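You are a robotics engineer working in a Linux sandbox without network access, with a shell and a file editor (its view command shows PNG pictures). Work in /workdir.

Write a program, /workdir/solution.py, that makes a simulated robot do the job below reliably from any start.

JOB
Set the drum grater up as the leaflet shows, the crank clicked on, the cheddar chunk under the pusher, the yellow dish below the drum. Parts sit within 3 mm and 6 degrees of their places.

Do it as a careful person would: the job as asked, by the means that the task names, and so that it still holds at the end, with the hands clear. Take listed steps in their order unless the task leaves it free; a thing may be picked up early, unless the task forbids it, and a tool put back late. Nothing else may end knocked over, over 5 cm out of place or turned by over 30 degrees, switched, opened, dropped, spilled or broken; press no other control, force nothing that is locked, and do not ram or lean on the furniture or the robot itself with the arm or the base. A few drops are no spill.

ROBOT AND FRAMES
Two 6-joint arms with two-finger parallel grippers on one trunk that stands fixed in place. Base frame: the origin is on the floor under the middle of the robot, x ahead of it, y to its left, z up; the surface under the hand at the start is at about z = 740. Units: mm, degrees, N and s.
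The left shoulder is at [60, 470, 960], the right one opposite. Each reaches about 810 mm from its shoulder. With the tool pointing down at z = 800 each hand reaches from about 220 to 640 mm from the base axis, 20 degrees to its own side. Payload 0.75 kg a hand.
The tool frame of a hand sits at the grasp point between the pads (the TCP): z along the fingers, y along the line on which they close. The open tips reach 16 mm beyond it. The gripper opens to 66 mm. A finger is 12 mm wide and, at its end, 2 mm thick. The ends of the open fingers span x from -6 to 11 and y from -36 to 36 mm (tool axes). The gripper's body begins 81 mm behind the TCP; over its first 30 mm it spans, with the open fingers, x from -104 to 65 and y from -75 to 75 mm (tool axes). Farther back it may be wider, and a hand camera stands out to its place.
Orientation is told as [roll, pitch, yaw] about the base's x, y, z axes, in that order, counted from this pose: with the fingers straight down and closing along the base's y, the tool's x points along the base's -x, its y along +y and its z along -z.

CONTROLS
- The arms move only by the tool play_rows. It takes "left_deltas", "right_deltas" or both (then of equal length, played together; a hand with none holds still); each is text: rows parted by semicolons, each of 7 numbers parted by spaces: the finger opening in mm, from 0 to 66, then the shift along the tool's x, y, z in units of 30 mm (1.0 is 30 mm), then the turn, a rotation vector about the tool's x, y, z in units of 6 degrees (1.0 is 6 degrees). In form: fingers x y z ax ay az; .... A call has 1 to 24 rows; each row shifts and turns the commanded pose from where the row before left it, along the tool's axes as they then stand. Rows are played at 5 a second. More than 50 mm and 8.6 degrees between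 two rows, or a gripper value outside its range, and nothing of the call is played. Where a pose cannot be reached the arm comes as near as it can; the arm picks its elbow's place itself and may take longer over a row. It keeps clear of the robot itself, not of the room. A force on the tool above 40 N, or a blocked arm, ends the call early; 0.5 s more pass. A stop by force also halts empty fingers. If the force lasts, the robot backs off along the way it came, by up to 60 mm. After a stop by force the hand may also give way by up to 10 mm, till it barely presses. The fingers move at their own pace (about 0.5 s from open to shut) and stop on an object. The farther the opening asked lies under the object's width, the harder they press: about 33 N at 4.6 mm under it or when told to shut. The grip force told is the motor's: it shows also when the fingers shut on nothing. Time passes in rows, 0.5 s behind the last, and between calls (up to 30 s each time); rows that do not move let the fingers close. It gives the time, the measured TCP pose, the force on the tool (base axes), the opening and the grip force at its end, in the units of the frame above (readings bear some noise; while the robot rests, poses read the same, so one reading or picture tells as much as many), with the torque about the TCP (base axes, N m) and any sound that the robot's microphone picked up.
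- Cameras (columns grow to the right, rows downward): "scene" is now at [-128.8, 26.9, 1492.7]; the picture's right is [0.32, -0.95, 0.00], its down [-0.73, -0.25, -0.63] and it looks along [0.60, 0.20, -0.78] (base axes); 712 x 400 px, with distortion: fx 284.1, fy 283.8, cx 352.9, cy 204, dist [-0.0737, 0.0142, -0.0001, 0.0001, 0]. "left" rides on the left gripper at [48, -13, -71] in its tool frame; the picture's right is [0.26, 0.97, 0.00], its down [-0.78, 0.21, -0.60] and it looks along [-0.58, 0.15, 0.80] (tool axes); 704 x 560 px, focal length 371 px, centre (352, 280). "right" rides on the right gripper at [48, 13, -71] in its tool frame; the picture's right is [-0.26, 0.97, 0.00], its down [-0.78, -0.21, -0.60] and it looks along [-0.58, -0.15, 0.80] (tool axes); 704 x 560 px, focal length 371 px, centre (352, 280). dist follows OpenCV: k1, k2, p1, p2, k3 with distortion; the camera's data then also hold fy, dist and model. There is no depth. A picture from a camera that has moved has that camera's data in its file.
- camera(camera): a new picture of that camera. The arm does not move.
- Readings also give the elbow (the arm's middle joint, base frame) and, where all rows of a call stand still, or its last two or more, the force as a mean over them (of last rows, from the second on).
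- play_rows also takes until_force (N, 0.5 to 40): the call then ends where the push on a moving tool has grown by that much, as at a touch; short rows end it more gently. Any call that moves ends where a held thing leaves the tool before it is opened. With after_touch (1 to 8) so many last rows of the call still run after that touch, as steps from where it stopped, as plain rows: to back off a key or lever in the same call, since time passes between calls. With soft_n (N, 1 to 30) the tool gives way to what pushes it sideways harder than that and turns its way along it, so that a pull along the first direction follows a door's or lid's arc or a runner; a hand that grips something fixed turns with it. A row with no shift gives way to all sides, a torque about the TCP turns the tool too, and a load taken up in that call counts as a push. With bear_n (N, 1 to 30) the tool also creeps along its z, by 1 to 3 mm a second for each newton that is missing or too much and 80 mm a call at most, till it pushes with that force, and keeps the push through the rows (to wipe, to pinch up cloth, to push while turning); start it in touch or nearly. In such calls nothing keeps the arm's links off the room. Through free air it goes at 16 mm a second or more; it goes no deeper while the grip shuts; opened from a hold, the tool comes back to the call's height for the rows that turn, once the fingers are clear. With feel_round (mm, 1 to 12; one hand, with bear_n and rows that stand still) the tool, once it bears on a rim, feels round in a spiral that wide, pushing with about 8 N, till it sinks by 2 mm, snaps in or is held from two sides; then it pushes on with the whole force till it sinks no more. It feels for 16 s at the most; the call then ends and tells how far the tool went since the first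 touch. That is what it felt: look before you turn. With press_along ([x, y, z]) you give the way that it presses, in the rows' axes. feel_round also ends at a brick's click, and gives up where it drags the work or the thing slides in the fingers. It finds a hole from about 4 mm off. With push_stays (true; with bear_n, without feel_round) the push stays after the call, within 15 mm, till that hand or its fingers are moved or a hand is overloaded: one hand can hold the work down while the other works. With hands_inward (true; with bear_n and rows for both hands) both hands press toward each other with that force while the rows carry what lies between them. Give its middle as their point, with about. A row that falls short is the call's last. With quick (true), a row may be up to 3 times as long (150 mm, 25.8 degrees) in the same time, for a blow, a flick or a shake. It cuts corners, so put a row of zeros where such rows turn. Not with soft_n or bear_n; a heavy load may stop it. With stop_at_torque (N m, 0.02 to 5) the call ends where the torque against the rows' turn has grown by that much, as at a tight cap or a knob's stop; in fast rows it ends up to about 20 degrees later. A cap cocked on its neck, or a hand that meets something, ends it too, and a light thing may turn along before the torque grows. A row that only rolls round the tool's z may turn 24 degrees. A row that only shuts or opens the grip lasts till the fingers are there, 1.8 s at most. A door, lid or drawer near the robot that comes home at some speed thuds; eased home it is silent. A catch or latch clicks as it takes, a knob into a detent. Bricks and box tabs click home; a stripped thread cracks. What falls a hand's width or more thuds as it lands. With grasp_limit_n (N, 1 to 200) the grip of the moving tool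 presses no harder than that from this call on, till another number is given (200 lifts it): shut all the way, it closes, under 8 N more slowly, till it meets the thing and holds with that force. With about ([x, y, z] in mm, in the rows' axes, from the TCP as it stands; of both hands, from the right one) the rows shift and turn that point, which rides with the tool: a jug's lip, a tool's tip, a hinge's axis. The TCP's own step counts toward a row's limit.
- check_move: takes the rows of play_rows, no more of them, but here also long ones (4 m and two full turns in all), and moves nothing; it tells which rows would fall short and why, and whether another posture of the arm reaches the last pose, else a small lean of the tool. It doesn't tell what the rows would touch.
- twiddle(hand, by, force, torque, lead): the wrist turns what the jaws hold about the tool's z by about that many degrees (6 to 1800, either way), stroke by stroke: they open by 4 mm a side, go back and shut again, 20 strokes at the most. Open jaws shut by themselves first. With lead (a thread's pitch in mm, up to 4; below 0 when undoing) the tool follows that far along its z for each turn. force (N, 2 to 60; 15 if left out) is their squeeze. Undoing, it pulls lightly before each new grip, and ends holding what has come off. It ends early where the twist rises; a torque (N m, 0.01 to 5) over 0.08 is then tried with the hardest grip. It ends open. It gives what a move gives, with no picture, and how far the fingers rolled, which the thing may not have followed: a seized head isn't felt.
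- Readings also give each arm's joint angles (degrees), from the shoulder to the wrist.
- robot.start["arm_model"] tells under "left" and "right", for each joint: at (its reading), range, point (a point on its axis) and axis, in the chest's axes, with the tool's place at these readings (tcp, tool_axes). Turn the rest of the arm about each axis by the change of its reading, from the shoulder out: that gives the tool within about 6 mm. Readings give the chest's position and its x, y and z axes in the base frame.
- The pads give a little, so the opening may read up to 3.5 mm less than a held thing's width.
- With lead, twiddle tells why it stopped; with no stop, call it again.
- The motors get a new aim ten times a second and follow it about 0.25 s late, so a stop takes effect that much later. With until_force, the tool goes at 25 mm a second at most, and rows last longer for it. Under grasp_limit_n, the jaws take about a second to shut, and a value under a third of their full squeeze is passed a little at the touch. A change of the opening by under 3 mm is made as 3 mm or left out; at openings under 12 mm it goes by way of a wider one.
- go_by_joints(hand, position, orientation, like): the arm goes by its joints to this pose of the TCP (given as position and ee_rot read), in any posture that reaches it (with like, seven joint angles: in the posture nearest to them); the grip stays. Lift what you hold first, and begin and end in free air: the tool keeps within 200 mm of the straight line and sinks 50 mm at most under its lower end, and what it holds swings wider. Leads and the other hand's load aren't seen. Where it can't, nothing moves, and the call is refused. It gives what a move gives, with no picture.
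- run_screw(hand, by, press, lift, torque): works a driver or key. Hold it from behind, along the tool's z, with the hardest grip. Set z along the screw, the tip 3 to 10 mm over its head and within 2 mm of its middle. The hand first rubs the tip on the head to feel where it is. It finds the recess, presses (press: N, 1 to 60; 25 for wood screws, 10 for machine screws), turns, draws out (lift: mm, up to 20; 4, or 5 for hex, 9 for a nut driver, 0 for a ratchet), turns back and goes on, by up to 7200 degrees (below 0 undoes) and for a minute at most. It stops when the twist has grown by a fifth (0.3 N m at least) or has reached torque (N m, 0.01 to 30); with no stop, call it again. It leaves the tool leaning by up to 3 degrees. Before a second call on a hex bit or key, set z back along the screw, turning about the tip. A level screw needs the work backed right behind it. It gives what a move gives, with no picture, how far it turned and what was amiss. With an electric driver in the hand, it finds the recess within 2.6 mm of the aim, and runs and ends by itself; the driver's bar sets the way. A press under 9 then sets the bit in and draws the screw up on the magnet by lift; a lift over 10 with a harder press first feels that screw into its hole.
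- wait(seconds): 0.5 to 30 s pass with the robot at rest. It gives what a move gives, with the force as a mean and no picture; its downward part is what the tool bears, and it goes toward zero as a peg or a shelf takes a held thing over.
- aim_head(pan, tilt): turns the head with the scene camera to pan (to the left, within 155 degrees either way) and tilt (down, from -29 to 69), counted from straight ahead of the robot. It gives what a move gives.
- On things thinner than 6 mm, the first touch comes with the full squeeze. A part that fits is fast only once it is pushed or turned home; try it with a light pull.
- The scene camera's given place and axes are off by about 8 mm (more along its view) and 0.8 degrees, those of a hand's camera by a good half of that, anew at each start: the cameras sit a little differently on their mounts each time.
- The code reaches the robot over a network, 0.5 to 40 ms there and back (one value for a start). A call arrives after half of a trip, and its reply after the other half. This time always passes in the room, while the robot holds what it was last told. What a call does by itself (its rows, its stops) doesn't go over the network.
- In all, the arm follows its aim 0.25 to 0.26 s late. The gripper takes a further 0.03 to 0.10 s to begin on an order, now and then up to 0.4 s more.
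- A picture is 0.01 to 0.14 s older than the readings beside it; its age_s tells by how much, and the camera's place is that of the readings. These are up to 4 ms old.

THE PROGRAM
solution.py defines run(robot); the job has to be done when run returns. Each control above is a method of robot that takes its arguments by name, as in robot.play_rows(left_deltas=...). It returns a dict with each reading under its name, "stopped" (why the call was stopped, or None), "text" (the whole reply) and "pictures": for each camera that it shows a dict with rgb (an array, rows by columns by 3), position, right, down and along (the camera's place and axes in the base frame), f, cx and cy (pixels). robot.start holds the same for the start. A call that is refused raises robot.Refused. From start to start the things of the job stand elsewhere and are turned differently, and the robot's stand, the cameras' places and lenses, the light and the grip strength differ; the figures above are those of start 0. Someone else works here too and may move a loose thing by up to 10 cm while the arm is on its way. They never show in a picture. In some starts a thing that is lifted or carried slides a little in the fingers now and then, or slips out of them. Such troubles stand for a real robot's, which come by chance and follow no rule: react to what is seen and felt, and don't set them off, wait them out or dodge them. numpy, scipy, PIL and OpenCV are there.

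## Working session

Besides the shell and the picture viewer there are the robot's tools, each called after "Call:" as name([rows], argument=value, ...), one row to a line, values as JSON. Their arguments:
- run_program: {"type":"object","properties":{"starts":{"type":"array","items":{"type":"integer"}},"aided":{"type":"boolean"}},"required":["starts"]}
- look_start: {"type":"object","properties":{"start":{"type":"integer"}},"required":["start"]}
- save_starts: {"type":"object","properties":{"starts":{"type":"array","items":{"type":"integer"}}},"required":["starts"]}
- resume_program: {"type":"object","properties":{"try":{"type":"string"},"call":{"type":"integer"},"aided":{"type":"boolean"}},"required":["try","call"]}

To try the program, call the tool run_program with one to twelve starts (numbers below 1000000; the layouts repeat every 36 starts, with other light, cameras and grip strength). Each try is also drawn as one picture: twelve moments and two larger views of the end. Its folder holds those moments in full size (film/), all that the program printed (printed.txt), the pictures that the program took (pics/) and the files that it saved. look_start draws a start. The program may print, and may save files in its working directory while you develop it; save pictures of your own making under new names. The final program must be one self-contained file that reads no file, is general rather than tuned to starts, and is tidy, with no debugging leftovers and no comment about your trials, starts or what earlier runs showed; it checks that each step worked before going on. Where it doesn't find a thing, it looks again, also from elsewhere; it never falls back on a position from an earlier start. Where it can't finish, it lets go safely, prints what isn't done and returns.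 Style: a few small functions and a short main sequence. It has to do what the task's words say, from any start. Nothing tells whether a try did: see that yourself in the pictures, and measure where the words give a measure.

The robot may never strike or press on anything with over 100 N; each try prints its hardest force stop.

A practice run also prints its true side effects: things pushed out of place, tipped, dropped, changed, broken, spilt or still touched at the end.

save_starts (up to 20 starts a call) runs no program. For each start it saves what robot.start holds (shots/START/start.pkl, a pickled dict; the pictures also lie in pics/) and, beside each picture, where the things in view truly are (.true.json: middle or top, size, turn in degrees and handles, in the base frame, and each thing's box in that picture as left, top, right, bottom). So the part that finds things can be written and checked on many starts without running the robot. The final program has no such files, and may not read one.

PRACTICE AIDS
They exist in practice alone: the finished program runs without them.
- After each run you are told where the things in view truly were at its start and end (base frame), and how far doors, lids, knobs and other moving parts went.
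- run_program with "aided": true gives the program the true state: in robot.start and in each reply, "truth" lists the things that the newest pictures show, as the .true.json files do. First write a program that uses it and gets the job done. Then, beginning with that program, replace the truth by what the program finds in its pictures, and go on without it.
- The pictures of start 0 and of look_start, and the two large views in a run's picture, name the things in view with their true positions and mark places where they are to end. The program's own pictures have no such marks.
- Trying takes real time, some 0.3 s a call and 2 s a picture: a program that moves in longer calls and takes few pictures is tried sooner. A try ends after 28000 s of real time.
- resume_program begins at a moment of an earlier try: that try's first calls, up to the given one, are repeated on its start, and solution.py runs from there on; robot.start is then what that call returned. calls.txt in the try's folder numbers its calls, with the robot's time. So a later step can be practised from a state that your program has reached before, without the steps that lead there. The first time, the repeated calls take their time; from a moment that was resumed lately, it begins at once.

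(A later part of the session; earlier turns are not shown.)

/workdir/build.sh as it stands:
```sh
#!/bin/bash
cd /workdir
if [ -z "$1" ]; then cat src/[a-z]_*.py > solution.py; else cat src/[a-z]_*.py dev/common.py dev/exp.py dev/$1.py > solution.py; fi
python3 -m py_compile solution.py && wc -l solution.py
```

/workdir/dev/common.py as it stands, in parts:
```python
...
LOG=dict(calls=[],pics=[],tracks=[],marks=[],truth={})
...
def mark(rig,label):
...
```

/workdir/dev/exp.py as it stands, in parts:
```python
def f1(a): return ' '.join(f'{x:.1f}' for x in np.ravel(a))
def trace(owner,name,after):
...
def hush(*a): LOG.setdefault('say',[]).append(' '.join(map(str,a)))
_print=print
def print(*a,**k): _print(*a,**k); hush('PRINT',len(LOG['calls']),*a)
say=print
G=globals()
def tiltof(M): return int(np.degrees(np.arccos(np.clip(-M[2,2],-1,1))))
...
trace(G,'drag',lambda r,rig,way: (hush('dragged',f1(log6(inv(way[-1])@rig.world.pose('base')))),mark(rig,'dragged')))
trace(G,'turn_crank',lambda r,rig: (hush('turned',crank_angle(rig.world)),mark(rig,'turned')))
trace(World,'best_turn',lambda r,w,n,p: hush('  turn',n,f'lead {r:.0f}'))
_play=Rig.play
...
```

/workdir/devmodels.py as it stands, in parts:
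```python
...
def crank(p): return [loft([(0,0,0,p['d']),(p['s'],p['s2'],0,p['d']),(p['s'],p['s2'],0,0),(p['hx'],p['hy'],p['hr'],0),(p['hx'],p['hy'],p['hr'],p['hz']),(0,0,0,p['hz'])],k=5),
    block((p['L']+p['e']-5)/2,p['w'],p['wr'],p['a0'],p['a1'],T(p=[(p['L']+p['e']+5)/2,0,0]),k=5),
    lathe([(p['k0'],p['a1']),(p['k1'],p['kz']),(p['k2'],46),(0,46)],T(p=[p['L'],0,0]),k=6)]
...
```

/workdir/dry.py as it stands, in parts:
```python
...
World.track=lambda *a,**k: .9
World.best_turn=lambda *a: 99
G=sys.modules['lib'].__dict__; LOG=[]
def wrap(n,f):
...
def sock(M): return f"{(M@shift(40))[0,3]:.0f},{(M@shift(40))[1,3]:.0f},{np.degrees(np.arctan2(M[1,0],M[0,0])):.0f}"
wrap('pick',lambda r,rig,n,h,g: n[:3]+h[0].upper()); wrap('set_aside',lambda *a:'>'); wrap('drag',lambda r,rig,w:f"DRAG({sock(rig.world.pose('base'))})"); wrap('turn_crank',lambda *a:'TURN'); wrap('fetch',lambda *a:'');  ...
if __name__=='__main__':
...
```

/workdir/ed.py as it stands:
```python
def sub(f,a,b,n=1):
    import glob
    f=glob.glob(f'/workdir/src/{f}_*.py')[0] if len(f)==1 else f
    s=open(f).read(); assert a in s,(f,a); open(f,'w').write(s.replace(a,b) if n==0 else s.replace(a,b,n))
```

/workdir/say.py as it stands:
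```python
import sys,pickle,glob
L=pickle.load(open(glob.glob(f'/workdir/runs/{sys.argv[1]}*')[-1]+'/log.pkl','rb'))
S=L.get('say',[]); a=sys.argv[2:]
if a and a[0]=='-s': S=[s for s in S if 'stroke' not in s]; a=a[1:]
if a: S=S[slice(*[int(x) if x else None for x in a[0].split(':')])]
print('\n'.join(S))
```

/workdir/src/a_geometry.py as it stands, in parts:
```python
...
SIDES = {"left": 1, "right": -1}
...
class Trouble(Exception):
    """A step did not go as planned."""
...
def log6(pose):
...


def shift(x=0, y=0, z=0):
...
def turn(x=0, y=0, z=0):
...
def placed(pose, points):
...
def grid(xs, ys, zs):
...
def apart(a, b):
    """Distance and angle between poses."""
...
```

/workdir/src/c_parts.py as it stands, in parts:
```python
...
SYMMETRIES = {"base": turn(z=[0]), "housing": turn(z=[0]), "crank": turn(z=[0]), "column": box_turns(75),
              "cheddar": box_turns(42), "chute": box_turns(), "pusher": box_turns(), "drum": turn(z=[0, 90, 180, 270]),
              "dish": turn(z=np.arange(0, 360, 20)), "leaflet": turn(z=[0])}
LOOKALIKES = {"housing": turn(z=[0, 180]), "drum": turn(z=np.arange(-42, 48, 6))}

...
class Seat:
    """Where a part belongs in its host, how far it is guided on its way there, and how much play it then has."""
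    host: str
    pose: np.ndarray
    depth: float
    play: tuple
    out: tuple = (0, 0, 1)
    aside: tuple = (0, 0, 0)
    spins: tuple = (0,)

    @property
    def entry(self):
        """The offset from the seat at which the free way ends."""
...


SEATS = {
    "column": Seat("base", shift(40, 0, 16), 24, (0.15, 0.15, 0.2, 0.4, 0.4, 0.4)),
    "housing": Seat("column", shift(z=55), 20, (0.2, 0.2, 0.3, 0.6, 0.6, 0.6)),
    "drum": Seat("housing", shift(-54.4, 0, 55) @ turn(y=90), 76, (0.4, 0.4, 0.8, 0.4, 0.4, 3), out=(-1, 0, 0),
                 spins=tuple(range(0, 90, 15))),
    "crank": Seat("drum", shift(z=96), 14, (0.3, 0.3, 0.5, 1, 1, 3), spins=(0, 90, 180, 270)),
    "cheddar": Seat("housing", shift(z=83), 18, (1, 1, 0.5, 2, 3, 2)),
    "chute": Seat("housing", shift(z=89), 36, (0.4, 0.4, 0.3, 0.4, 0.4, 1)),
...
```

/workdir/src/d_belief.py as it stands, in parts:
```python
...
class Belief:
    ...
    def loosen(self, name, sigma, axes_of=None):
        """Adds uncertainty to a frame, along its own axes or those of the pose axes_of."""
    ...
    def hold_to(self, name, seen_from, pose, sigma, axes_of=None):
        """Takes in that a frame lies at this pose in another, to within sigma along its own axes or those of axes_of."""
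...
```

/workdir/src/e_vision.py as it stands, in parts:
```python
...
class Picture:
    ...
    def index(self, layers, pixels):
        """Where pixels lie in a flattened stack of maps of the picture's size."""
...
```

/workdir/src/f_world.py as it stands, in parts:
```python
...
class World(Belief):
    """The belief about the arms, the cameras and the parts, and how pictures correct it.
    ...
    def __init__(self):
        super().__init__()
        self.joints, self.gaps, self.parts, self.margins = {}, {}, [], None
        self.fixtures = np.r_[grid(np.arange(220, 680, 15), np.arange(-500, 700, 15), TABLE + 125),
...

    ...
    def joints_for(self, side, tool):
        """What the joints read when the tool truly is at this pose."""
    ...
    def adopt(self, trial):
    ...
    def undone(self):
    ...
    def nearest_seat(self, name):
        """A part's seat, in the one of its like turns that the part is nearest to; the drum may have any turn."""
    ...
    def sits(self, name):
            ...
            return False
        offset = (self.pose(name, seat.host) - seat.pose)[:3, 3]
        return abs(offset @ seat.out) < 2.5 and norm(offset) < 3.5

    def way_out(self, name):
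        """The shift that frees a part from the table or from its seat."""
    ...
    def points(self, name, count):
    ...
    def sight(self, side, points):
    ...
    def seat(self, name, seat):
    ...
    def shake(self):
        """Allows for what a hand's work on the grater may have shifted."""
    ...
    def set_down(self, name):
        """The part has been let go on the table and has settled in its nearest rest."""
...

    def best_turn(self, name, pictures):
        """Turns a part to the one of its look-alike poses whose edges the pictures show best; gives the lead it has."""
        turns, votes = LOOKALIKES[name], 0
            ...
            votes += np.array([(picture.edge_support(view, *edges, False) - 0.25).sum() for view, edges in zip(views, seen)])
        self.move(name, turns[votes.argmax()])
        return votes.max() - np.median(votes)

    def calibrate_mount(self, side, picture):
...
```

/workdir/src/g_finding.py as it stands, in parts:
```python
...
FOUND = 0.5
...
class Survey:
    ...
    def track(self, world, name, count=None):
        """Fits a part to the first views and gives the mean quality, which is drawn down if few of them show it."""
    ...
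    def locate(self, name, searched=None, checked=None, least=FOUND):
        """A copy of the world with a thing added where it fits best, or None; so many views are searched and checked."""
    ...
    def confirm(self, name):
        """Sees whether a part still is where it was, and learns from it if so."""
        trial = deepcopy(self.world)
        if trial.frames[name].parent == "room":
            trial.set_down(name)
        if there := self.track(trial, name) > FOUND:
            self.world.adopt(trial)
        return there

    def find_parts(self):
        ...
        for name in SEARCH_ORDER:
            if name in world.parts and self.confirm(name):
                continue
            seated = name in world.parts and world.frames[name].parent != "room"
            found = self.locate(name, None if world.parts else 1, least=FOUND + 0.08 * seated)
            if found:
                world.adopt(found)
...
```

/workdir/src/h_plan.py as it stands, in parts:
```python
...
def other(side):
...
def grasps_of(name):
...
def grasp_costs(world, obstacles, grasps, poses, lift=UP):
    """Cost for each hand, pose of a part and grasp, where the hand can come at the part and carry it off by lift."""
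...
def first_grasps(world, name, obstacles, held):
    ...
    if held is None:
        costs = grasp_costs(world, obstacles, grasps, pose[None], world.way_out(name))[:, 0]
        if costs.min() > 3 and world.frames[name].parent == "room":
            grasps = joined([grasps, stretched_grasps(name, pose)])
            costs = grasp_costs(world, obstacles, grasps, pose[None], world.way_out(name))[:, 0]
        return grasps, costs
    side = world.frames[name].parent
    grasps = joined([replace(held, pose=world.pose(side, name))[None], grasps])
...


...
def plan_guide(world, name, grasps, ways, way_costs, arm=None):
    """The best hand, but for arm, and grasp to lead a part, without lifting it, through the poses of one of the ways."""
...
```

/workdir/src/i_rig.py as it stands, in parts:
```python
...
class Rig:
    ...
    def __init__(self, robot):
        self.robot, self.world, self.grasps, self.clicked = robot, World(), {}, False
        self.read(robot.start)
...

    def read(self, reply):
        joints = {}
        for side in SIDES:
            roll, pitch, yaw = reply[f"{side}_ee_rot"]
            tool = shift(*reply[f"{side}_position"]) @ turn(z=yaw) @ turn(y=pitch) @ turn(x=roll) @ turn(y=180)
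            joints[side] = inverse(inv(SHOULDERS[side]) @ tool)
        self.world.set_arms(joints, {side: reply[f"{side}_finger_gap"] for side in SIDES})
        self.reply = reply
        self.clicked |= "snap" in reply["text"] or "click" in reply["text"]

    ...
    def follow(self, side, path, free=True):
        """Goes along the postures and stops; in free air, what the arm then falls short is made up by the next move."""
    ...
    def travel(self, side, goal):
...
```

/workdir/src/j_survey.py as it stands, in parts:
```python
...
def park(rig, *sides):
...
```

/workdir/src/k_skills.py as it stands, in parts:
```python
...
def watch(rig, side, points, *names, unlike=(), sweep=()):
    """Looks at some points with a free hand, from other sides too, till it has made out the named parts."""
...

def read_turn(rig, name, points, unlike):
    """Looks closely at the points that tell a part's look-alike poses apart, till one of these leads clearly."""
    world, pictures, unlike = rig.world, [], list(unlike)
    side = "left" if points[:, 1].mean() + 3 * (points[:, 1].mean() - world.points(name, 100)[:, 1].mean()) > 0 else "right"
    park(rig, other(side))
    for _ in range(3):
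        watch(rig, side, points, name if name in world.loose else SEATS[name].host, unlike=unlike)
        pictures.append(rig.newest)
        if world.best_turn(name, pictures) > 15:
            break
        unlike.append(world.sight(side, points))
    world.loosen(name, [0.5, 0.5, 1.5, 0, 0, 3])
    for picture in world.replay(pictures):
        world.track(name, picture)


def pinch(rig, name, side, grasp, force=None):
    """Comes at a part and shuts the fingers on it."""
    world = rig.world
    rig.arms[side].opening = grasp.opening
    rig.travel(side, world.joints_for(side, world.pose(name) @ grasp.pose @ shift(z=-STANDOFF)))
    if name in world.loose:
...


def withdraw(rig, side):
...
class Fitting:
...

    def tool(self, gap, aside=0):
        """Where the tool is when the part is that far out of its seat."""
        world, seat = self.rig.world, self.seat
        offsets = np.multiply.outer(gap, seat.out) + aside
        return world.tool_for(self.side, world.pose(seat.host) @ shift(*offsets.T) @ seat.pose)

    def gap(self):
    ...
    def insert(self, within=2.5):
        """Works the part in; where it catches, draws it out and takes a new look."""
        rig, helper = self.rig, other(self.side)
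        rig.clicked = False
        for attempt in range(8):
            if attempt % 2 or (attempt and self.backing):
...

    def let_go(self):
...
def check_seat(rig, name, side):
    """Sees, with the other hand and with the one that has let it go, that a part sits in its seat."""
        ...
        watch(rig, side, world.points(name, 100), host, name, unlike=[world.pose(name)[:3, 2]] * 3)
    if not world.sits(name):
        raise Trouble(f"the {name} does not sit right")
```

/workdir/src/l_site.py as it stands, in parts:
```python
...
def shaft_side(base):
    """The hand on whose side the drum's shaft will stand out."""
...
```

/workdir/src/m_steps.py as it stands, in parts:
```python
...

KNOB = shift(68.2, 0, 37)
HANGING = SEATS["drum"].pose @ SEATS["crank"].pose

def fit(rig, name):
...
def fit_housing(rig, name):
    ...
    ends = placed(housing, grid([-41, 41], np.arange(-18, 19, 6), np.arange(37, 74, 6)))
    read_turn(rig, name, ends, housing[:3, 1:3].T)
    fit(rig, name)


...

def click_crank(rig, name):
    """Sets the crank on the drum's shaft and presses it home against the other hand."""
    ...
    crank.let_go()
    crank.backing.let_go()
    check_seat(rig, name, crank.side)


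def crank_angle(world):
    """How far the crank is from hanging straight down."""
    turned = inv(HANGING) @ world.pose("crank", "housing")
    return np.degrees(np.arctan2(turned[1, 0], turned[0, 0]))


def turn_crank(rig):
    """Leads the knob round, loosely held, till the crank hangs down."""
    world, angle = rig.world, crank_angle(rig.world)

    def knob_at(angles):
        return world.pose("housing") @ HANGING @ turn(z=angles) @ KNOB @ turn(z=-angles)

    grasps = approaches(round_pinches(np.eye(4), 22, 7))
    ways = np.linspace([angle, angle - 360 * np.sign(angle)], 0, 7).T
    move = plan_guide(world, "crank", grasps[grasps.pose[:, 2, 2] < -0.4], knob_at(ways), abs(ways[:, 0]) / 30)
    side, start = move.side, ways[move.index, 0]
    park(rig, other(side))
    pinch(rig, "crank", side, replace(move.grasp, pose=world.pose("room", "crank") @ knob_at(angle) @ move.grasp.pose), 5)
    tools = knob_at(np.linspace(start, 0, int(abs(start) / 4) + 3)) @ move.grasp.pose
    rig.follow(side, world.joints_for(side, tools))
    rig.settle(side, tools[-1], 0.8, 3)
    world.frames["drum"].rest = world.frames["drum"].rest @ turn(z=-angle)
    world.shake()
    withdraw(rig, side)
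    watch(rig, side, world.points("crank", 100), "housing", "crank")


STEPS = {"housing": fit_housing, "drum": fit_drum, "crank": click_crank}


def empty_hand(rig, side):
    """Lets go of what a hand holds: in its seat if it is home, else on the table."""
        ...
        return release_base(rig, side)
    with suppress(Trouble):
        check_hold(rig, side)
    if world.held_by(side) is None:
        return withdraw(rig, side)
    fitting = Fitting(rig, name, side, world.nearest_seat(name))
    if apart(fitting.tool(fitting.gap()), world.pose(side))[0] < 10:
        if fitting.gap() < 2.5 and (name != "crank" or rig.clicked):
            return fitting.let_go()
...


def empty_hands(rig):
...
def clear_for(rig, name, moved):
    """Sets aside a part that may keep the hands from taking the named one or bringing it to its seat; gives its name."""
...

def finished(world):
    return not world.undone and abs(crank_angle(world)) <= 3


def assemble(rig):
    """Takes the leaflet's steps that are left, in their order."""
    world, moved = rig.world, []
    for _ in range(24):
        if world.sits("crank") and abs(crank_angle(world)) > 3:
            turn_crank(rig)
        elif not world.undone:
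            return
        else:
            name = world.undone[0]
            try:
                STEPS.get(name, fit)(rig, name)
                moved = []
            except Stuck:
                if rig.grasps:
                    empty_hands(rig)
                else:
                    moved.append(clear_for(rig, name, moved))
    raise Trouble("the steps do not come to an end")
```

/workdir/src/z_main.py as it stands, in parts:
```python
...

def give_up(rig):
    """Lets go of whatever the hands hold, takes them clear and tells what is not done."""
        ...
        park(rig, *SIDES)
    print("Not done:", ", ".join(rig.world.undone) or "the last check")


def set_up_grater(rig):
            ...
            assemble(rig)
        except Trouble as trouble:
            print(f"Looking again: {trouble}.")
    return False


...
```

```bash
cd /workdir && cat > t.py <<'E'
from ed import sub
sub('c','''LOOKALIKES = {"housing": turn(z=[0, 180]), "drum": turn(z=np.arange(-42, 48, 6))}''','''LOOKALIKES = {"housing": turn(z=[0, 180]), "drum": turn(z=np.arange(-42, 48, 6)), "crank": turn(z=np.arange(0, 360, 5))}''')
sub('c','(1, 1, 0.5, 2, 3, 2)','(1, 1.3, 0.8, 6, 2, 2)')
sub('f','''        offset = (self.pose(name, seat.host) - seat.pose)[:3, 3]
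        return abs(offset @ seat.out) < 2.5 and norm(offset) < 3.5
''','''        offset = (self.pose(name, seat.host) - seat.pose)[:3, 3]
        return name == "crank" or (abs(offset @ seat.out) < seat.slack[0] and norm(offset) < seat.slack[1])
''')
sub('c','''    """Where a part belongs in its host, how far it is guided on its way there, and how much play it then has."""''','''    """Where a part belongs in its host, how far it is guided on its way there, and how much play it then has.

    It comes from the direction out, and counts as home within the slack: along that direction and in all.
    """''')
sub('c','''    spins: tuple = (0,)
''','''    spins: tuple = (0,)
    slack: tuple = (2.5, 3.5)
''')
sub('c','(1, 1.3, 0.8, 6, 2, 2))','(1, 1.3, 0.8, 6, 2, 2), slack=(4, 5))')
sub('f','self.joints, self.gaps, self.parts, self.margins = {}, {}, [], None','self.joints, self.gaps, self.parts, self.margins, self.failed_grasps = {}, {}, [], None, []')
# survey
sub('g','''        """Sees whether a part still is where it was, and learns from it if so."""
        trial = deepcopy(self.world)
        if trial.frames[name].parent == "room":
            trial.set_down(name)
        if there := self.track(trial, name) > FOUND:
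            self.world.adopt(trial)
        return there
''','''        """How well a part fits where it was; from a good fit the world learns."""
        trial = deepcopy(self.world)
        if trial.frames[name].parent == "room":
            trial.set_down(name)
        elif name == "crank":
            trial.read_turn(name, [view.picture for view in self.views])
        quality = self.track(trial, name)
        if quality > FOUND:
            self.world.adopt(trial)
        return quality
''')
sub('g','''            if name in world.parts and self.confirm(name):
                continue
            seated = name in world.parts and world.frames[name].parent != "room"
            found = self.locate(name, None if world.parts else 1, least=FOUND + 0.08 * seated)
''','''            quality = self.confirm(name) if name in world.parts else 0
            if quality > FOUND:
                continue
            seated = name in world.parts and world.frames[name].parent != "room"
            found = self.locate(name, None if world.parts else 1, least=max(FOUND + 0.1, quality + 0.25) if seated else FOUND)
''')
sub('f','''    def best_turn(self, name, pictures):
        """Turns a part to the one of its look-alike poses whose edges the pictures show best; gives the lead it has."""''','''    def read_turn(self, name, pictures):
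        """Turns a part to the one of its look-alike poses whose edges the pictures show best; gives the lead it has."""''')
sub('f','''        self.move(name, turns[votes.argmax()])
''','''        self.move(name, turns[votes.argmax()])
        self.loosen(name, [0.5, 0.5, 1, 0, 0, 3])
''')
sub('k','''def read_turn(rig, name, points, unlike):
    """Looks closely at the points that tell a part's look-alike poses apart, till one of these leads clearly."""
    world, pictures, unlike = rig.world, [], list(unlike)
    side = "left" if points[:, 1].mean() + 3 * (points[:, 1].mean() - world.points(name, 100)[:, 1].mean()) > 0 else "right"
    park(rig, other(side))
    for _ in range(3):
        watch(rig, side, points, name if name in world.loose else SEATS[name].host, unlike=unlike)
        pictures.append(rig.newest)
        if world.best_turn(name, pictures) > 15:
            break
        unlike.append(world.sight(side, points))
    world.loosen(name, [0.5, 0.5, 1.5, 0, 0, 3])
''','''def inspect(rig, name, points, unlike):
    """Looks closely at the points that tell a part's look-alike poses apart, till one of these leads clearly."""
    world, pictures, unlike = rig.world, [], list(unlike)
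    body = name if name in world.loose else "housing"
    side = "left" if 4 * points[:, 1].mean() > 3 * world.points(body, 100)[:, 1].mean() else "right"
    park(rig, other(side))
    for _ in range(3):
        watch(rig, side, points, body, unlike=unlike)
        pictures.append(rig.newest)
        if world.read_turn(name, pictures) > 15:
            break
        unlike.append(world.sight(side, points))
''')
sub('m','read_turn(rig,','inspect(rig,',0)
sub('k','''    park(rig, other(side))
    pinch(rig, name, side, grasp)
''','''    park(rig, other(side))
    rig.clicked = False
    pinch(rig, name, side, grasp)
''')
sub('k','''        rig, helper = self.rig, other(self.side)
        rig.clicked = False
''','''        rig, helper = self.rig, other(self.side)
''')
sub('k','''        offsets = np.multiply.outer(gap, seat.out) + aside
''','''        offsets = np.multiply.outer(gap, seat.out) + aside + self.detour(gap)
''')
sub('k','''    def tool(self, gap, aside=0):''','''    def detour(self, gap):
        """The cheddar leans on the round drum, so the chute first goes over its top and then takes that along to the middle."""
        world = self.rig.world
        if self.name != "chute" or not world.sits("cheddar"):
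            return 0
        top = (world.pose("cheddar", "housing") @ shift(z=42))[:3, 3]
        return np.multiply.outer(np.interp(gap, [13.5, 17], [0, 1]), top * [1, 1, 0])

    def tool(self, gap, aside=0):''')
sub('k','''    if not world.sits(name):
        raise Trouble(f"the {name} does not sit right")
''','''    if not world.sits(name):
        raise Trouble(f"the {name} does not sit right")
    world.hold_to(name, host, world.nearest_seat(name).pose, 2 * np.array(SEATS[name].play))
''')
# remember failed grasps
sub('k','''    rig.arms[side].opening = grasp.opening
    rig.travel(''','''    rig.arms[side].opening, rig.last_pinch = grasp.opening, [(name, grasp.pose)]
    rig.travel(''')
sub('i','self.robot, self.world, self.grasps, self.clicked = robot, World(), {}, False','self.robot, self.world, self.grasps, self.last_pinch, self.clicked = robot, World(), {}, [], False')
sub('h','''            costs = grasp_costs(world, obstacles, grasps, pose[None], world.way_out(name))[:, 0]
        return grasps, costs
''','''            costs = grasp_costs(world, obstacles, grasps, pose[None], world.way_out(name))[:, 0]
        for failed in (pose for part, pose in world.failed_grasps if part == name):
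            distance, angle = apart((SYMMETRIES[name] @ failed)[:, None], grasps.pose)
            costs += 0.8 * ((distance < 10) & (angle < 20)).any(0)
        return grasps, costs
''')
# crank
s=open('src/m_steps.py').read()
a=s.index('def crank_angle'); b=s.index('STEPS = {')
s=s[:a]+'''def fit_chute(rig, name):
    """Sees how the cheddar leans, and sets the chute over it."""
    world = rig.world
    world.loosen("cheddar", SEATS["cheddar"].play)
    watch(rig, shaft_side(world.pose("base")), world.points("cheddar", 100), "housing", unlike=world.pose("housing")[:3, 1:3].T)
    fit(rig, name)


'''+s[b:]
s=s.replace('"crank": click_crank}','"crank": click_crank, "chute": fit_chute}')
s=s.replace('''    crank.backing.let_go()
    check_seat(rig, name, crank.side)
''','''    crank.backing.let_go()
    hang_crank(rig)
''')
s=s.replace('''def click_crank(''','''def crank_angle(world):
    """How far the crank is from hanging straight down."""
    turned = inv(HANGING) @ world.pose("crank", "housing")
    return np.degrees(np.arctan2(turned[1, 0], turned[0, 0]))


def turn_drum(rig, angle):
    world, grasps = rig.world, grasps_of("drum")
    turns = turn(z=np.linspace(0, angle, 6))
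    move = plan_guide(world, "drum", grasps[grasps.seats], (world.pose("drum") @ turns)[None], np.zeros(1))
    park(rig, other(move.side))
    pinch(rig, "drum", move.side, move.grasp, 12)
    drum = world.pose("drum")
    tools = drum @ turns @ inv(drum) @ world.pose(move.side)
    rig.follow(move.side, world.joints_for(move.side, tools))
    world.move("drum", turn(z=log6(inv(drum) @ world.pose(move.side) @ inv(tools[0]) @ drum)[5]))
    world.shake()
    withdraw(rig, move.side)


def hang_crank(rig):
    """The crank swings down by its weight; where it has stopped short, a hand turns the drum the rest of the way."""
    for _ in range(4):
        hanging = rig.world.pose("housing") @ HANGING
        inspect(rig, "crank", placed(hanging, grid([0, 35, 70], [-15, 15], [10, 30])), hanging[:3, :2].T)
        if abs(crank_angle(rig.world)) < 3:
            return
        turn_drum(rig, -np.clip(crank_angle(rig.world), -25, 25))


def click_crank(''')
s=s.replace('KNOB = shift(68.2, 0, 37)\n','')
s=s.replace('''        if fitting.gap() < 2.5 and (name != "crank" or rig.clicked):''','''        if rig.clicked or (name != "crank" and fitting.gap() < 2.5):''')
a=s.index('def finished')
s=s[:a]+'''def finished(world):
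    return not world.undone and abs(crank_angle(world)) < 4.5


def assemble(rig):
    """Takes the leaflet's steps that are left, in their order."""
    world, moved = rig.world, []
    if not world.undone:
        return hang_crank(rig)
    for _ in range(24):
        if not world.undone:
            return
        name = world.undone[0]
        try:
            STEPS.get(name, fit)(rig, name)
            moved = []
        except Stuck:
            if rig.grasps:
                empty_hands(rig)
            elif not world.sits(name):
                moved.append(clear_for(rig, name, moved))
    raise Trouble("the steps do not come to an end")


'''
open('src/m_steps.py','w').write(s)
sub('z','''    with suppress(Trouble):
        empty_hands(rig)
        park(rig, *SIDES)
''','''    for side in SIDES:
        with suppress(*MISHAPS):
            if side in rig.grasps:
                empty_hand(rig, side)
            park(rig, side)
''')
sub('z','''        except Trouble as trouble:
            print(f"Looking again: {trouble}.")
''','''        except MISHAPS as mishap:
            print(f"Looking again: {mishap}.")
            rig.world.failed_grasps += rig.last_pinch
            rig.last_pinch = []
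''')
sub('z','''def give_up''','''MISHAPS = (Trouble, ValueError, LookupError)


def give_up''')
sub('z','or "the last check")','or "the crank does not hang straight down")')
# dev
sub('dev/exp.py',"trace(G,'turn_crank',lambda r,rig: (hush('turned',crank_angle(rig.world)),mark(rig,'turned')))","trace(G,'turn_drum',lambda r,rig,a: (hush('turned by',round(a,1),'now',round(crank_angle(rig.world),1)),mark(rig,'turned')))\ntrace(G,'hang_crank',lambda r,rig: (hush('hangs',round(crank_angle(rig.world),1)),mark(rig,'crank')))\ntrace(G,'haul',lambda r,rig,h,way: hush(f' [{rig.robot.n}] hauled',f1(log6(inv(way[-1])@rig.world.pose('base')))))")
sub('dev/exp.py',"'best_turn'","'read_turn'")
sub('dev/exp.py',"def print(*a,**k): _print(*a,**k); hush('PRINT',len(LOG['calls']),*a)","def print(*a,**k):\n    _print(*a,**k); hush('PRINT',len(LOG['calls']),*a)\n    if sys.exc_info()[0] and not issubclass(sys.exc_info()[0],Trouble): _print(traceback.format_exc()); hush(traceback.format_exc())")
sub('dry.py','World.best_turn','World.read_turn'); sub('dry.py',"wrap('turn_crank'","wrap('turn_drum'"); sub('dry.py',"'turn_crank'","'turn_drum'")
E
python3 t.py && ./build.sh main && OMP_NUM_THREADS=1 python3 dry.py 4 9 & (sleep 5; cd /workdir; OMP_NUM_THREADS=1 python3 dry.py 2 10); wait
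```

```text
2277 solution.py
4 321,-59,179 ok | colR houL druL druL craR craL craL cheL chuR pusR disL calls 293 20s
2 527,181,94 ok craR> cheL> DRAG(531,52,90) | colL houL druL druR craR craL craL cheL chuL pusL disL disR calls 367 36s
10 529,55,14 ok DRAG(484,51,87) | colL houL druL druL craR craL cheR chuL pusR disR calls 300 23s
9 629,-6,0 ok colL> DRAG(548,21,79) | colL houL houL druL druL druR craR craR craL cheR chuR pusR disL disR calls 380 56s
```

Call:
run_program(starts=[110,117,118,112])

```text
start 110: the program ran to its end; ended at 1449 s after 653 calls; force stops 0; side effects: none; picture: runs/030_start110/film.png
truly, at the start (base frame, mm): grater base middle [530.0, 141.0, 760.0], turned 94.0 degrees; grater column middle [391.0, 38.0, 777.0], turned -13.0 degrees; grater housing middle [541.0, 327.0, 790.0], turned -136.0 degrees; shredding drum middle [379.0, 144.0, 795.0], turned -59.0 degrees; cheddar chunk middle [574.0, -14.0, 761.0], turned -144.0 degrees; feed chute middle [302.0, -73.0, 770.0], turned 70.0 degrees; food pusher middle [397.0, -160.0, 773.0], turned 174.0 degrees; yellow dish middle [318.0, 355.0, 761.0], turned -83.0 degrees; grater crank middle [486.0, -71.0, 752.0], turned -94.0 degrees; cinnamon tin middle [435.0, 420.0, 748.0], turned 0.0 degrees; yellow mailer right inner wall middle [391.0, 527.0, 741.0], turned to 0.0 degrees (shut 90.0, open 0.0); leaflet middle [750.0, 62.0, 873.0], turned -95.0 degrees
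truly, at the end (base frame, mm): grater base middle [554.0, 73.0, 760.0], turned 90.0 degrees; grater column middle [554.0, 113.0, 793.0], turned -90.0 degrees; grater housing middle [554.0, 113.0, 861.0], turned 91.0 degrees; shredding drum middle [554.0, 114.0, 865.0], turned 1.0 degrees; cheddar chunk middle [555.0, 111.0, 913.0], turned 91.0 degrees; feed chute middle [554.0, 113.0, 930.0], turned 91.0 degrees; food pusher middle [555.0, 112.0, 967.0], turned 91.0 degrees; yellow dish middle [554.0, 24.0, 777.0], turned -172.0 degrees; grater crank middle [555.0, 177.0, 831.0], turned 0.0 degrees; cinnamon tin middle [435.0, 420.0, 748.0], turned 0.0 degrees; yellow mailer right inner wall middle [391.0, 527.0, 741.0], turned to 0.0 degrees (shut 90.0, open 0.0); yellow mailer right wall top middle [391.0, 559.0, 741.0], turned to 0.0 degrees (shut 90.0, open 0.0); yellow mailer right outer wall middle [391.0, 592.0, 741.0], turned to -0.0 degrees (shut 90.0, open 0.0); yellow mailer right back ear middle [473.0, 601.0, 741.0], turned to 0.0 degrees (shut 90.0, open 0.0); yellow mailer right front ear middle [308.0, 601.0, 741.0], turned to -0.0 degrees (shut 90.0, open 0.0); yellow mailer right lid wing middle [556.0, 611.0, 741.0], turned to 0.0 degrees (shut 90.0, open 0.0)
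truly, parts that move: yellow mailer right inner wall turns from 90 (shut) to 0 (open) degrees: 0 at the start, 0 to 0 on the way, 0 at the end; yellow mailer right wall top turns from 90 (shut) to 0 (open) degrees: 0 at the start, 0 to 0 on the way, 0 at the end; yellow mailer right outer wall turns from 90 (shut) to 0 (open) degrees: -0 at the start, -0 to -0 on the way, -0 at the end; yellow mailer right back ear turns from 90 (shut) to 0 (open) degrees: 0 at the start, 0 to 0 on the way, 0 at the end; yellow mailer right front ear turns from 90 (shut) to 0 (open) degrees: -0 at the start, -0 to -0 on the way, -0 at the end; yellow mailer right lid wing turns from 90 (shut) to 0 (open) degrees: 0 at the start, 0 to 0 on the way, 0 at the end; yellow mailer lid turns from 90 (shut) to 0 (open) degrees: -0 at the start, -0 to -0 on the way, -0 at the end
Looking again: cannot make out the base.
Looking again: stopped in row 17 (left hand): the held thing left the tool; the commanded pose is now the measured one.
Looking again: stopped in row 5 (left hand): the arm was blocked; the commanded pose is now the measured one.
Looking again: stopped in row 5 (right hand): the held thing left the tool; the commanded pose is now the measured one.

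start 117: the program ran to its end; ended at 3055 s after 1032 calls; force stops 0; side effects: none; picture: runs/030_start117/film.png
truly, at the start (base frame, mm): grater base middle [589.0, -6.0, 760.0], turned 0.0 degrees; grater column middle [487.0, 114.0, 777.0], turned -38.0 degrees; grater housing middle [405.0, 102.0, 790.0], turned -112.0 degrees; shredding drum middle [622.0, 280.0, 795.0], turned -91.0 degrees; cheddar chunk middle [374.0, 9.0, 761.0], turned 16.0 degrees; feed chute middle [408.0, -67.0, 770.0], turned -14.0 degrees; food pusher middle [525.0, -172.0, 773.0], turned -170.0 degrees; yellow dish middle [429.0, 275.0, 761.0], turned 111.0 degrees; grater crank middle [669.0, -134.0, 752.0], turned 88.0 degrees
truly, at the end (base frame, mm): grater base middle [529.0, 2.0, 760.0], turned 81.0 degrees; grater column middle [535.0, 41.0, 793.0], turned 82.0 degrees; grater housing middle [445.0, 52.0, 779.0], turned -153.0 degrees; shredding drum middle [622.0, 280.0, 795.0], turned -91.0 degrees; cheddar chunk middle [371.0, 2.0, 761.0], turned 18.0 degrees; feed chute middle [534.0, 330.0, 770.0], turned -88.0 degrees; food pusher middle [525.0, -172.0, 773.0], turned -170.0 degrees; yellow dish middle [429.0, 275.0, 761.0], turned 111.0 degrees; grater crank middle [669.0, -134.0, 752.0], turned 88.0 degrees; cinnamon tin middle [535.0, 420.0, 748.0], turned 0.0 degrees; yellow mailer right inner wall middle [491.0, 527.0, 741.0], turned to 0.0 degrees (shut 90.0, open 0.0); yellow mailer right wall top middle [491.0, 559.0, 741.0], turned to 0.0 degrees (shut 90.0, open 0.0); yellow mailer right front ear middle [408.0, 601.0, 741.0], turned to -0.0 degrees (shut 90.0, open 0.0); yellow mailer right outer wall middle [491.0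, 592.0, 741.0], turned to -0.0 degrees (shut 90.0, open 0.0); yellow mailer right back ear middle [573.0, 601.0, 741.0], turned to 0.0 degrees (shut 90.0, open 0.0)
truly, parts that move: yellow mailer right inner wall turns from 90 (shut) to 0 (open) degrees: 0 at the start, 0 to 0 on the way, 0 at the end; yellow mailer right wall top turns from 90 (shut) to 0 (open) degrees: 0 at the start, 0 to 0 on the way, 0 at the end; yellow mailer right front ear turns from 90 (shut) to 0 (open) degrees: -0 at the start, -0 to -0 on the way, -0 at the end; yellow mailer right outer wall turns from 90 (shut) to 0 (open) degrees: -0 at the start, -0 to -0 on the way, -0 at the end; yellow mailer right back ear turns from 90 (shut) to 0 (open) degrees: 0 at the start, 0 to 0 on the way, 0 at the end; yellow mailer right lid wing turns from 90 (shut) to 0 (open) degrees: 0 at the start, 0 to 0 on the way, 0 at the end; yellow mailer front wall turns from 90 (shut) to 0 (open) degrees: 0 at the start, 0 to 0 on the way, 0 at the end; yellow mailer back wall turns from 90 (shut) to 0 (open) degrees: -0 at the start, -0 to -0 on the way, -0 at the end
Looking again: stopped in row 4 (right hand): the held thing left the tool; the commanded pose is now the measured one.
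Looking again: stopped in row 4 (right hand): the held thing left the tool; the commanded pose is now the measured one.
Looking again: stopped in row 4 (right hand): the held thing left the tool; the commanded pose is now the measured one.
Looking again: stopped in row 3 (right hand): the held thing left the tool; the commanded pose is now the measured one.
Looking again: stopped in row 5 (left hand): the held thing left the tool; the commanded pose is now the measured one.
Looking again: cannot find the housing.
Looking again: cannot find the housing.
Looking again: cannot find the housing.
Looking again: cannot find the housing.
Looking again: cannot find the housing.
Looking again: cannot find the housing.
Looking again: cannot find the housing.
Looking again: cannot find the housing.
Looking again: cannot find the housing.
Looking again: cannot find the housing.
Looking again: cannot find the housing and the chute.
Not done: housing, drum, crank, cheddar, chute, pusher, dish

start 118: the program ran to its end; ended at 1477 s after 648 calls; force stops 0; side effects: none; picture: runs/030_start118/film.png
truly, at the start (base frame, mm): grater base middle [490.0, 45.0, 760.0], turned 14.0 degrees; grater column middle [333.0, 230.0, 777.0], turned -9.0 degrees; grater housing middle [536.0, 215.0, 790.0], turned -119.0 degrees; shredding drum middle [425.0, 184.0, 795.0], turned 89.0 degrees; cheddar chunk middle [569.0, -195.0, 761.0], turned -116.0 degrees; feed chute middle [307.0, -186.0, 770.0], turned 29.0 degrees; food pusher middle [399.0, -134.0, 773.0], turned -156.0 degrees; yellow dish middle [300.0, 142.0, 761.0], turned -87.0 degrees; grater crank middle [303.0, -47.0, 752.0], turned 61.0 degrees; cinnamon tin middle [435.0, 320.0, 748.0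], turned 0.0 degrees; yellow mailer right inner wall middle [391.0, 427.0, 741.0], turned to 0.0 degrees (shut 90.0, open 0.0)
truly, at the end (base frame, mm): grater base middle [472.0, 19.0, 760.0], turned 79.0 degrees; grater column middle [480.0, 58.0, 793.0], turned -101.0 degrees; grater housing middle [480.0, 59.0, 861.0], turned 79.0 degrees; shredding drum middle [480.0, 59.0, 865.0], turned -9.0 degrees; cheddar chunk middle [479.0, 59.0, 914.0], turned -101.0 degrees; feed chute middle [480.0, 59.0, 930.0], turned 79.0 degrees; food pusher middle [479.0, 59.0, 968.0], turned -101.0 degrees; yellow dish middle [464.0, -30.0, 777.0], turned 30.0 degrees; grater crank middle [492.0, 122.0, 831.0], turned -26.0 degrees; cinnamon tin middle [435.0, 320.0, 748.0], turned 0.0 degrees; yellow mailer right inner wall middle [391.0, 427.0, 741.0], turned to 0.0 degrees (shut 90.0, open 0.0); yellow mailer right wall top middle [391.0, 459.0, 741.0], turned to 0.0 degrees (shut 90.0, open 0.0); yellow mailer right outer wall middle [391.0, 492.0, 741.0], turned to -0.0 degrees (shut 90.0, open 0.0); yellow mailer right back ear middle [473.0, 501.0, 741.0], turned to 0.0 degrees (shut 90.0, open 0.0); yellow mailer right front ear middle [308.0, 501.0, 741.0], turned to -0.0 degrees (shut 90.0, open 0.0); yellow mailer right lid wing middle [556.0, 511.0, 741.0], turned to 0.0 degrees (shut 90.0, open 0.0)
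truly, parts that move: yellow mailer right inner wall turns from 90 (shut) to 0 (open) degrees: 0 at the start, 0 to 0 on the way, 0 at the end; yellow mailer right wall top turns from 90 (shut) to 0 (open) degrees: 0 at the start, 0 to 0 on the way, 0 at the end; yellow mailer right outer wall turns from 90 (shut) to 0 (open) degrees: -0 at the start, -0 to -0 on the way, -0 at the end; yellow mailer right back ear turns from 90 (shut) to 0 (open) degrees: 0 at the start, 0 to 0 on the way, 0 at the end; yellow mailer right front ear turns from 90 (shut) to 0 (open) degrees: -0 at the start, -0 to -0 on the way, -0 at the end; yellow mailer right lid wing turns from 90 (shut) to 0 (open) degrees: 0 at the start, 0 to 0 on the way, 0 at the end; yellow mailer front wall turns from 90 (shut) to 0 (open) degrees: 0 at the start, 0 to 0 on the way, 0 at the end; yellow mailer back wall turns from 90 (shut) to 0 (open) degrees: -0 at the start, -0 to -0 on the way, -0 at the end
Looking again: cannot find the column.
Looking again: stopped in row 6 (left hand): the held thing left the tool; the commanded pose is now the measured one.
Looking again: stopped in row 5 (right hand): the held thing left the tool; the commanded pose is now the measured one.

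start 112: the program ran to its end; ended at 1112 s after 518 calls; force stops 0; side effects: none; picture: runs/030_start112/film.png
truly, at the start (base frame, mm): grater base middle [361.0, -60.0, 760.0], turned 179.0 degrees; grater column middle [349.0, 31.0, 777.0], turned -94.0 degrees; grater housing middle [552.0, 105.0, 790.0], turned 89.0 degrees; shredding drum middle [443.0, 163.0, 795.0], turned -44.0 degrees; cheddar chunk middle [330.0, 228.0, 761.0], turned -71.0 degrees; feed chute middle [386.0, -256.0, 770.0], turned 13.0 degrees; food pusher middle [390.0, -165.0, 773.0], turned -176.0 degrees; yellow dish middle [315.0, 119.0, 761.0], turned -80.0 degrees; grater crank middle [529.0, -82.0, 752.0], turned -180.0 degrees; cinnamon tin middle [435.0, 320.0, 748.0], turned 0.0 degrees
truly, at the end (base frame, mm): grater base middle [361.0, -60.0, 760.0], turned 179.0 degrees; grater column middle [321.0, -59.0, 793.0], turned 178.0 degrees; grater housing middle [321.0, -59.0, 861.0], turned 179.0 degrees; cheddar chunk middle [321.0, -59.0, 914.0], turned 179.0 degrees; feed chute middle [321.0, -59.0, 930.0], turned 179.0 degrees; food pusher middle [322.0, -60.0, 968.0], turned 179.0 degrees; yellow dish middle [410.0, -61.0, 777.0], turned 24.0 degrees; grater crank middle [258.0, -59.0, 831.0], turned -89.0 degrees; cinnamon tin middle [435.0, 320.0, 748.0], turned 0.0 degrees; yellow mailer right inner wall middle [390.0, 427.0, 741.0], turned to 0.0 degrees (shut 90.0, open 0.0); yellow mailer right wall top middle [390.0, 459.0, 741.0], turned to 0.0 degrees (shut 90.0, open 0.0); yellow mailer right outer wall middle [390.0, 492.0, 741.0], turned to -0.0 degrees (shut 90.0, open 0.0); yellow mailer right back ear middle [472.0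, 502.0, 741.0], turned to 0.0 degrees (shut 90.0, open 0.0); yellow mailer right front ear middle [308.0, 501.0, 741.0], turned to -0.0 degrees (shut 90.0, open 0.0); yellow mailer right lid wing middle [556.0, 512.0, 741.0], turned to 0.0 degrees (shut 90.0, open 0.0); yellow mailer middle [390.0, 610.0, 741.0], turned -90.0 degrees
truly, parts that move: yellow mailer right inner wall turns from 90 (shut) to 0 (open) degrees: 0 at the start, 0 to 0 on the way, 0 at the end; yellow mailer right wall top turns from 90 (shut) to 0 (open) degrees: 0 at the start, 0 to 0 on the way, 0 at the end; yellow mailer right outer wall turns from 90 (shut) to 0 (open) degrees: -0 at the start, -0 to -0 on the way, -0 at the end; yellow mailer right back ear turns from 90 (shut) to 0 (open) degrees: 0 at the start, 0 to 0 on the way, 0 at the end; yellow mailer right front ear turns from 90 (shut) to 0 (open) degrees: -0 at the start, -0 to -0 on the way, -0 at the end; yellow mailer right lid wing turns from 90 (shut) to 0 (open) degrees: 0 at the start, 0 to 0 on the way, 0 at the end; yellow mailer front wall turns from 90 (shut) to 0 (open) degrees: 0 at the start, 0 to 0 on the way, 0 at the end; yellow mailer lid turns from 90 (shut) to 0 (open) degrees: -0 at the start, -0 to -0 on the way, -0 at the end
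Looking again: stopped in row 7 (left hand): the held thing left the tool; the commanded pose is now the measured one.
Looking again: the cheddar slipped out.
Looking again: cannot make out the dish.
```

```bash
cd /workdir && python3 say.py 030_start117 -s | grep -v '^parts' | cut -c1-150 | head -70; echo ------; python3 say.py 030_start110 -s | grep -E 'PRINT|haul|drag|guide|hangs|turned|DRAWN|==' | cut -c1-150
```

```text
[24 t=71] == survey
plan column left 66 tilt 0 0 w 26 sk 0 at -3.0 -0.0 61.0 to [536. 204. 740.]
 [34] hold column True 24.9 q0.87 -0.5 -0.0 0.6 -0.3 0.1 -0.0
 [37] hold column True 24.9 q0.69 0.3 -0.1 3.3 -0.0 -0.4 -0.3
[42 t=127] == down
guide base right 5 tilt 30 sk 0.0
[54] TEXT stopped in row 4 (right hand): the held thing left the tool; the commanded pose is now the measured one stopped in row 4 (right hand): the h
PRINT 54 Looking again: stopped in row 4 (right hand): the held thing left the tool; the commanded pose is now the measured one.
[80 t=236] == survey
guide base right 6 tilt 29 sk 14.0
[90] TEXT stopped in row 4 (right hand): the held thing left the tool; the commanded pose is now the measured one stopped in row 4 (right hand): the h
PRINT 90 Looking again: stopped in row 4 (right hand): the held thing left the tool; the commanded pose is now the measured one.
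[116 t=344] == survey
guide base right 6 tilt 29 sk 0.0
[128] TEXT stopped in row 4 (right hand): the held thing left the tool; the commanded pose is now the measured one stopped in row 4 (right hand): the 
PRINT 128 Looking again: stopped in row 4 (right hand): the held thing left the tool; the commanded pose is now the measured one.
[154 t=454] == survey
guide base right 7 tilt 30 sk 0.0
[167] TEXT stopped in row 3 (right hand): the held thing left the tool; the commanded pose is now the measured one stopped in row 3 (right hand): the 
PRINT 167 Looking again: stopped in row 3 (right hand): the held thing left the tool; the commanded pose is now the measured one.
[193 t=568] == survey
guide base right 4 tilt 45 sk 0
 [206] hauled -1.5 -0.8 -3.9 1.9 -0.7 -1.4
dragged -16.3 -9.1 0.1 -0.1 -0.2 -31.4
[211 t=605] == dragged
plan chute left 18 tilt 45 45 w 40.9 sk 0 at 0.7 -0.0 50.9 to [536. 336. 740.]
 [222] hold chute True 39.9 q0.92 -0.7 -0.1 -0.1 -0.2 -0.0 0.3
 [225] hold chute True 39.9 q0.95 -0.4 -0.1 -0.0 -0.1 0.1 0.5
[230 t=646] == down
guide base left 7 tilt 30 sk 0
 [245] hauled -3.1 2.9 -0.1 -0.1 -0.3 -1.3
dragged -3.3 4.9 0.1 0.2 0.2 -7.6
[250 t=678] == dragged
plan column left 1 tilt 30 29 w 30 sk 0 at 0.0 0.6 62.0 to [540.  46. 756.]
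 [259] hold column False 28.9 q0.88 6.6 0.1 8.3 -0.1 -5.8 -0.2
plan column left 1 tilt 29 24 w 30 sk 0 at 0.1 4.1 72.3 to [540.  46. 756.]
 [261] hold column True 28.9 q0.88 6.6 0.0 8.2 -0.1 -5.8 -0.3
[261 t=696] == fetched column
 [265] lined -0.5 -0.4 31.1 -0.3 -0.2 0.2 sd 0.3 0.3 0.3 0.3 0.3 0.4
 [277] hold column True 28.9 q0.86 6.8 -0.1 8.0 0.1 -5.8 -0.2
 [281] seated column -0.0 -0.0 0.1 0.1 -0.0 -0.1
[281 t=727] == column
  turn housing lead 36
plan housing left 29 tilt 59 60 w 41.6 sk 0 at -4.6 0.0 99.1 to [398. -72. 740.]
 [294] hold housing True 41.5 q0.98 -0.3 -0.1 -0.9 0.1 -0.0 -0.3
[295] TEXT stopped in row 5 (left hand): the held thing left the tool; the commanded pose is now the measured one stopped in row 5 (left hand): the he
PRINT 295 Looking again: stopped in row 5 (left hand): the held thing left the tool; the commanded pose is now the measured one.
PRINT 364 Looking again: cannot find the housing.
PRINT 430 Looking again: cannot find the housing.
PRINT 497 Looking again: cannot find the housing.
PRINT 566 Looking again: cannot find the housing.
PRINT 630 Looking again: cannot find the housing.
PRINT 698 Looking again: cannot find the housing.
PRINT 763 Looking again: cannot find the housing.
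PRINT 829 Looking again: cannot find the housing.
PRINT 898 Looking again: cannot find the housing.
PRINT 965 Looking again: cannot find the housing.
PRINT 1032 Looking again: cannot find the housing and the chute.
PRINT 1032 Not done: housing, drum, crank, cheddar, chute, pusher, dish
------
[24 t=69] == survey
[42 t=122] == down
[60 t=151] == down
guide base left 7 tilt 30 sk 0
 [85] hauled 3.3 -0.6 -3.1 0.5 0.1 0.5
PRINT 96 Looking again: cannot make out the base.
[119 t=284] == survey
[131 t=312] == fetched column
[149 t=339] == column
PRINT 167 Looking again: stopped in row 17 (left hand): the held thing left the tool; the commanded pose is now the measured one.
[192 t=454] == survey
[207 t=486] == fetched housing
[224 t=513] == housing
[249 t=567] == down
[264 t=597] == fetched drum
[295 t=652] == drum
[317 t=701] == down
[338 t=743] == down
[354 t=775] == fetched crank
guide drum right 0 tilt 62 sk 0
PRINT 388 Looking again: stopped in row 5 (left hand): the arm was blocked; the commanded pose is now the measured one.
[419 t=922] == survey
PRINT 430 Looking again: stopped in row 5 (right hand): the held thing left the tool; the commanded pose is now the measured one.
[455 t=1028] == survey
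[474 t=1076] == down
[490 t=1106] == fetched cheddar
[507 t=1131] == cheddar
[523 t=1161] == fetched chute
[545 t=1208] == chute
[564 t=1247] == down
[578 t=1279] == fetched pusher
[598 t=1315] == pusher
[613 t=1348] == fetched dish
[627 t=1371] == dish
[653 t=1448] == survey
```

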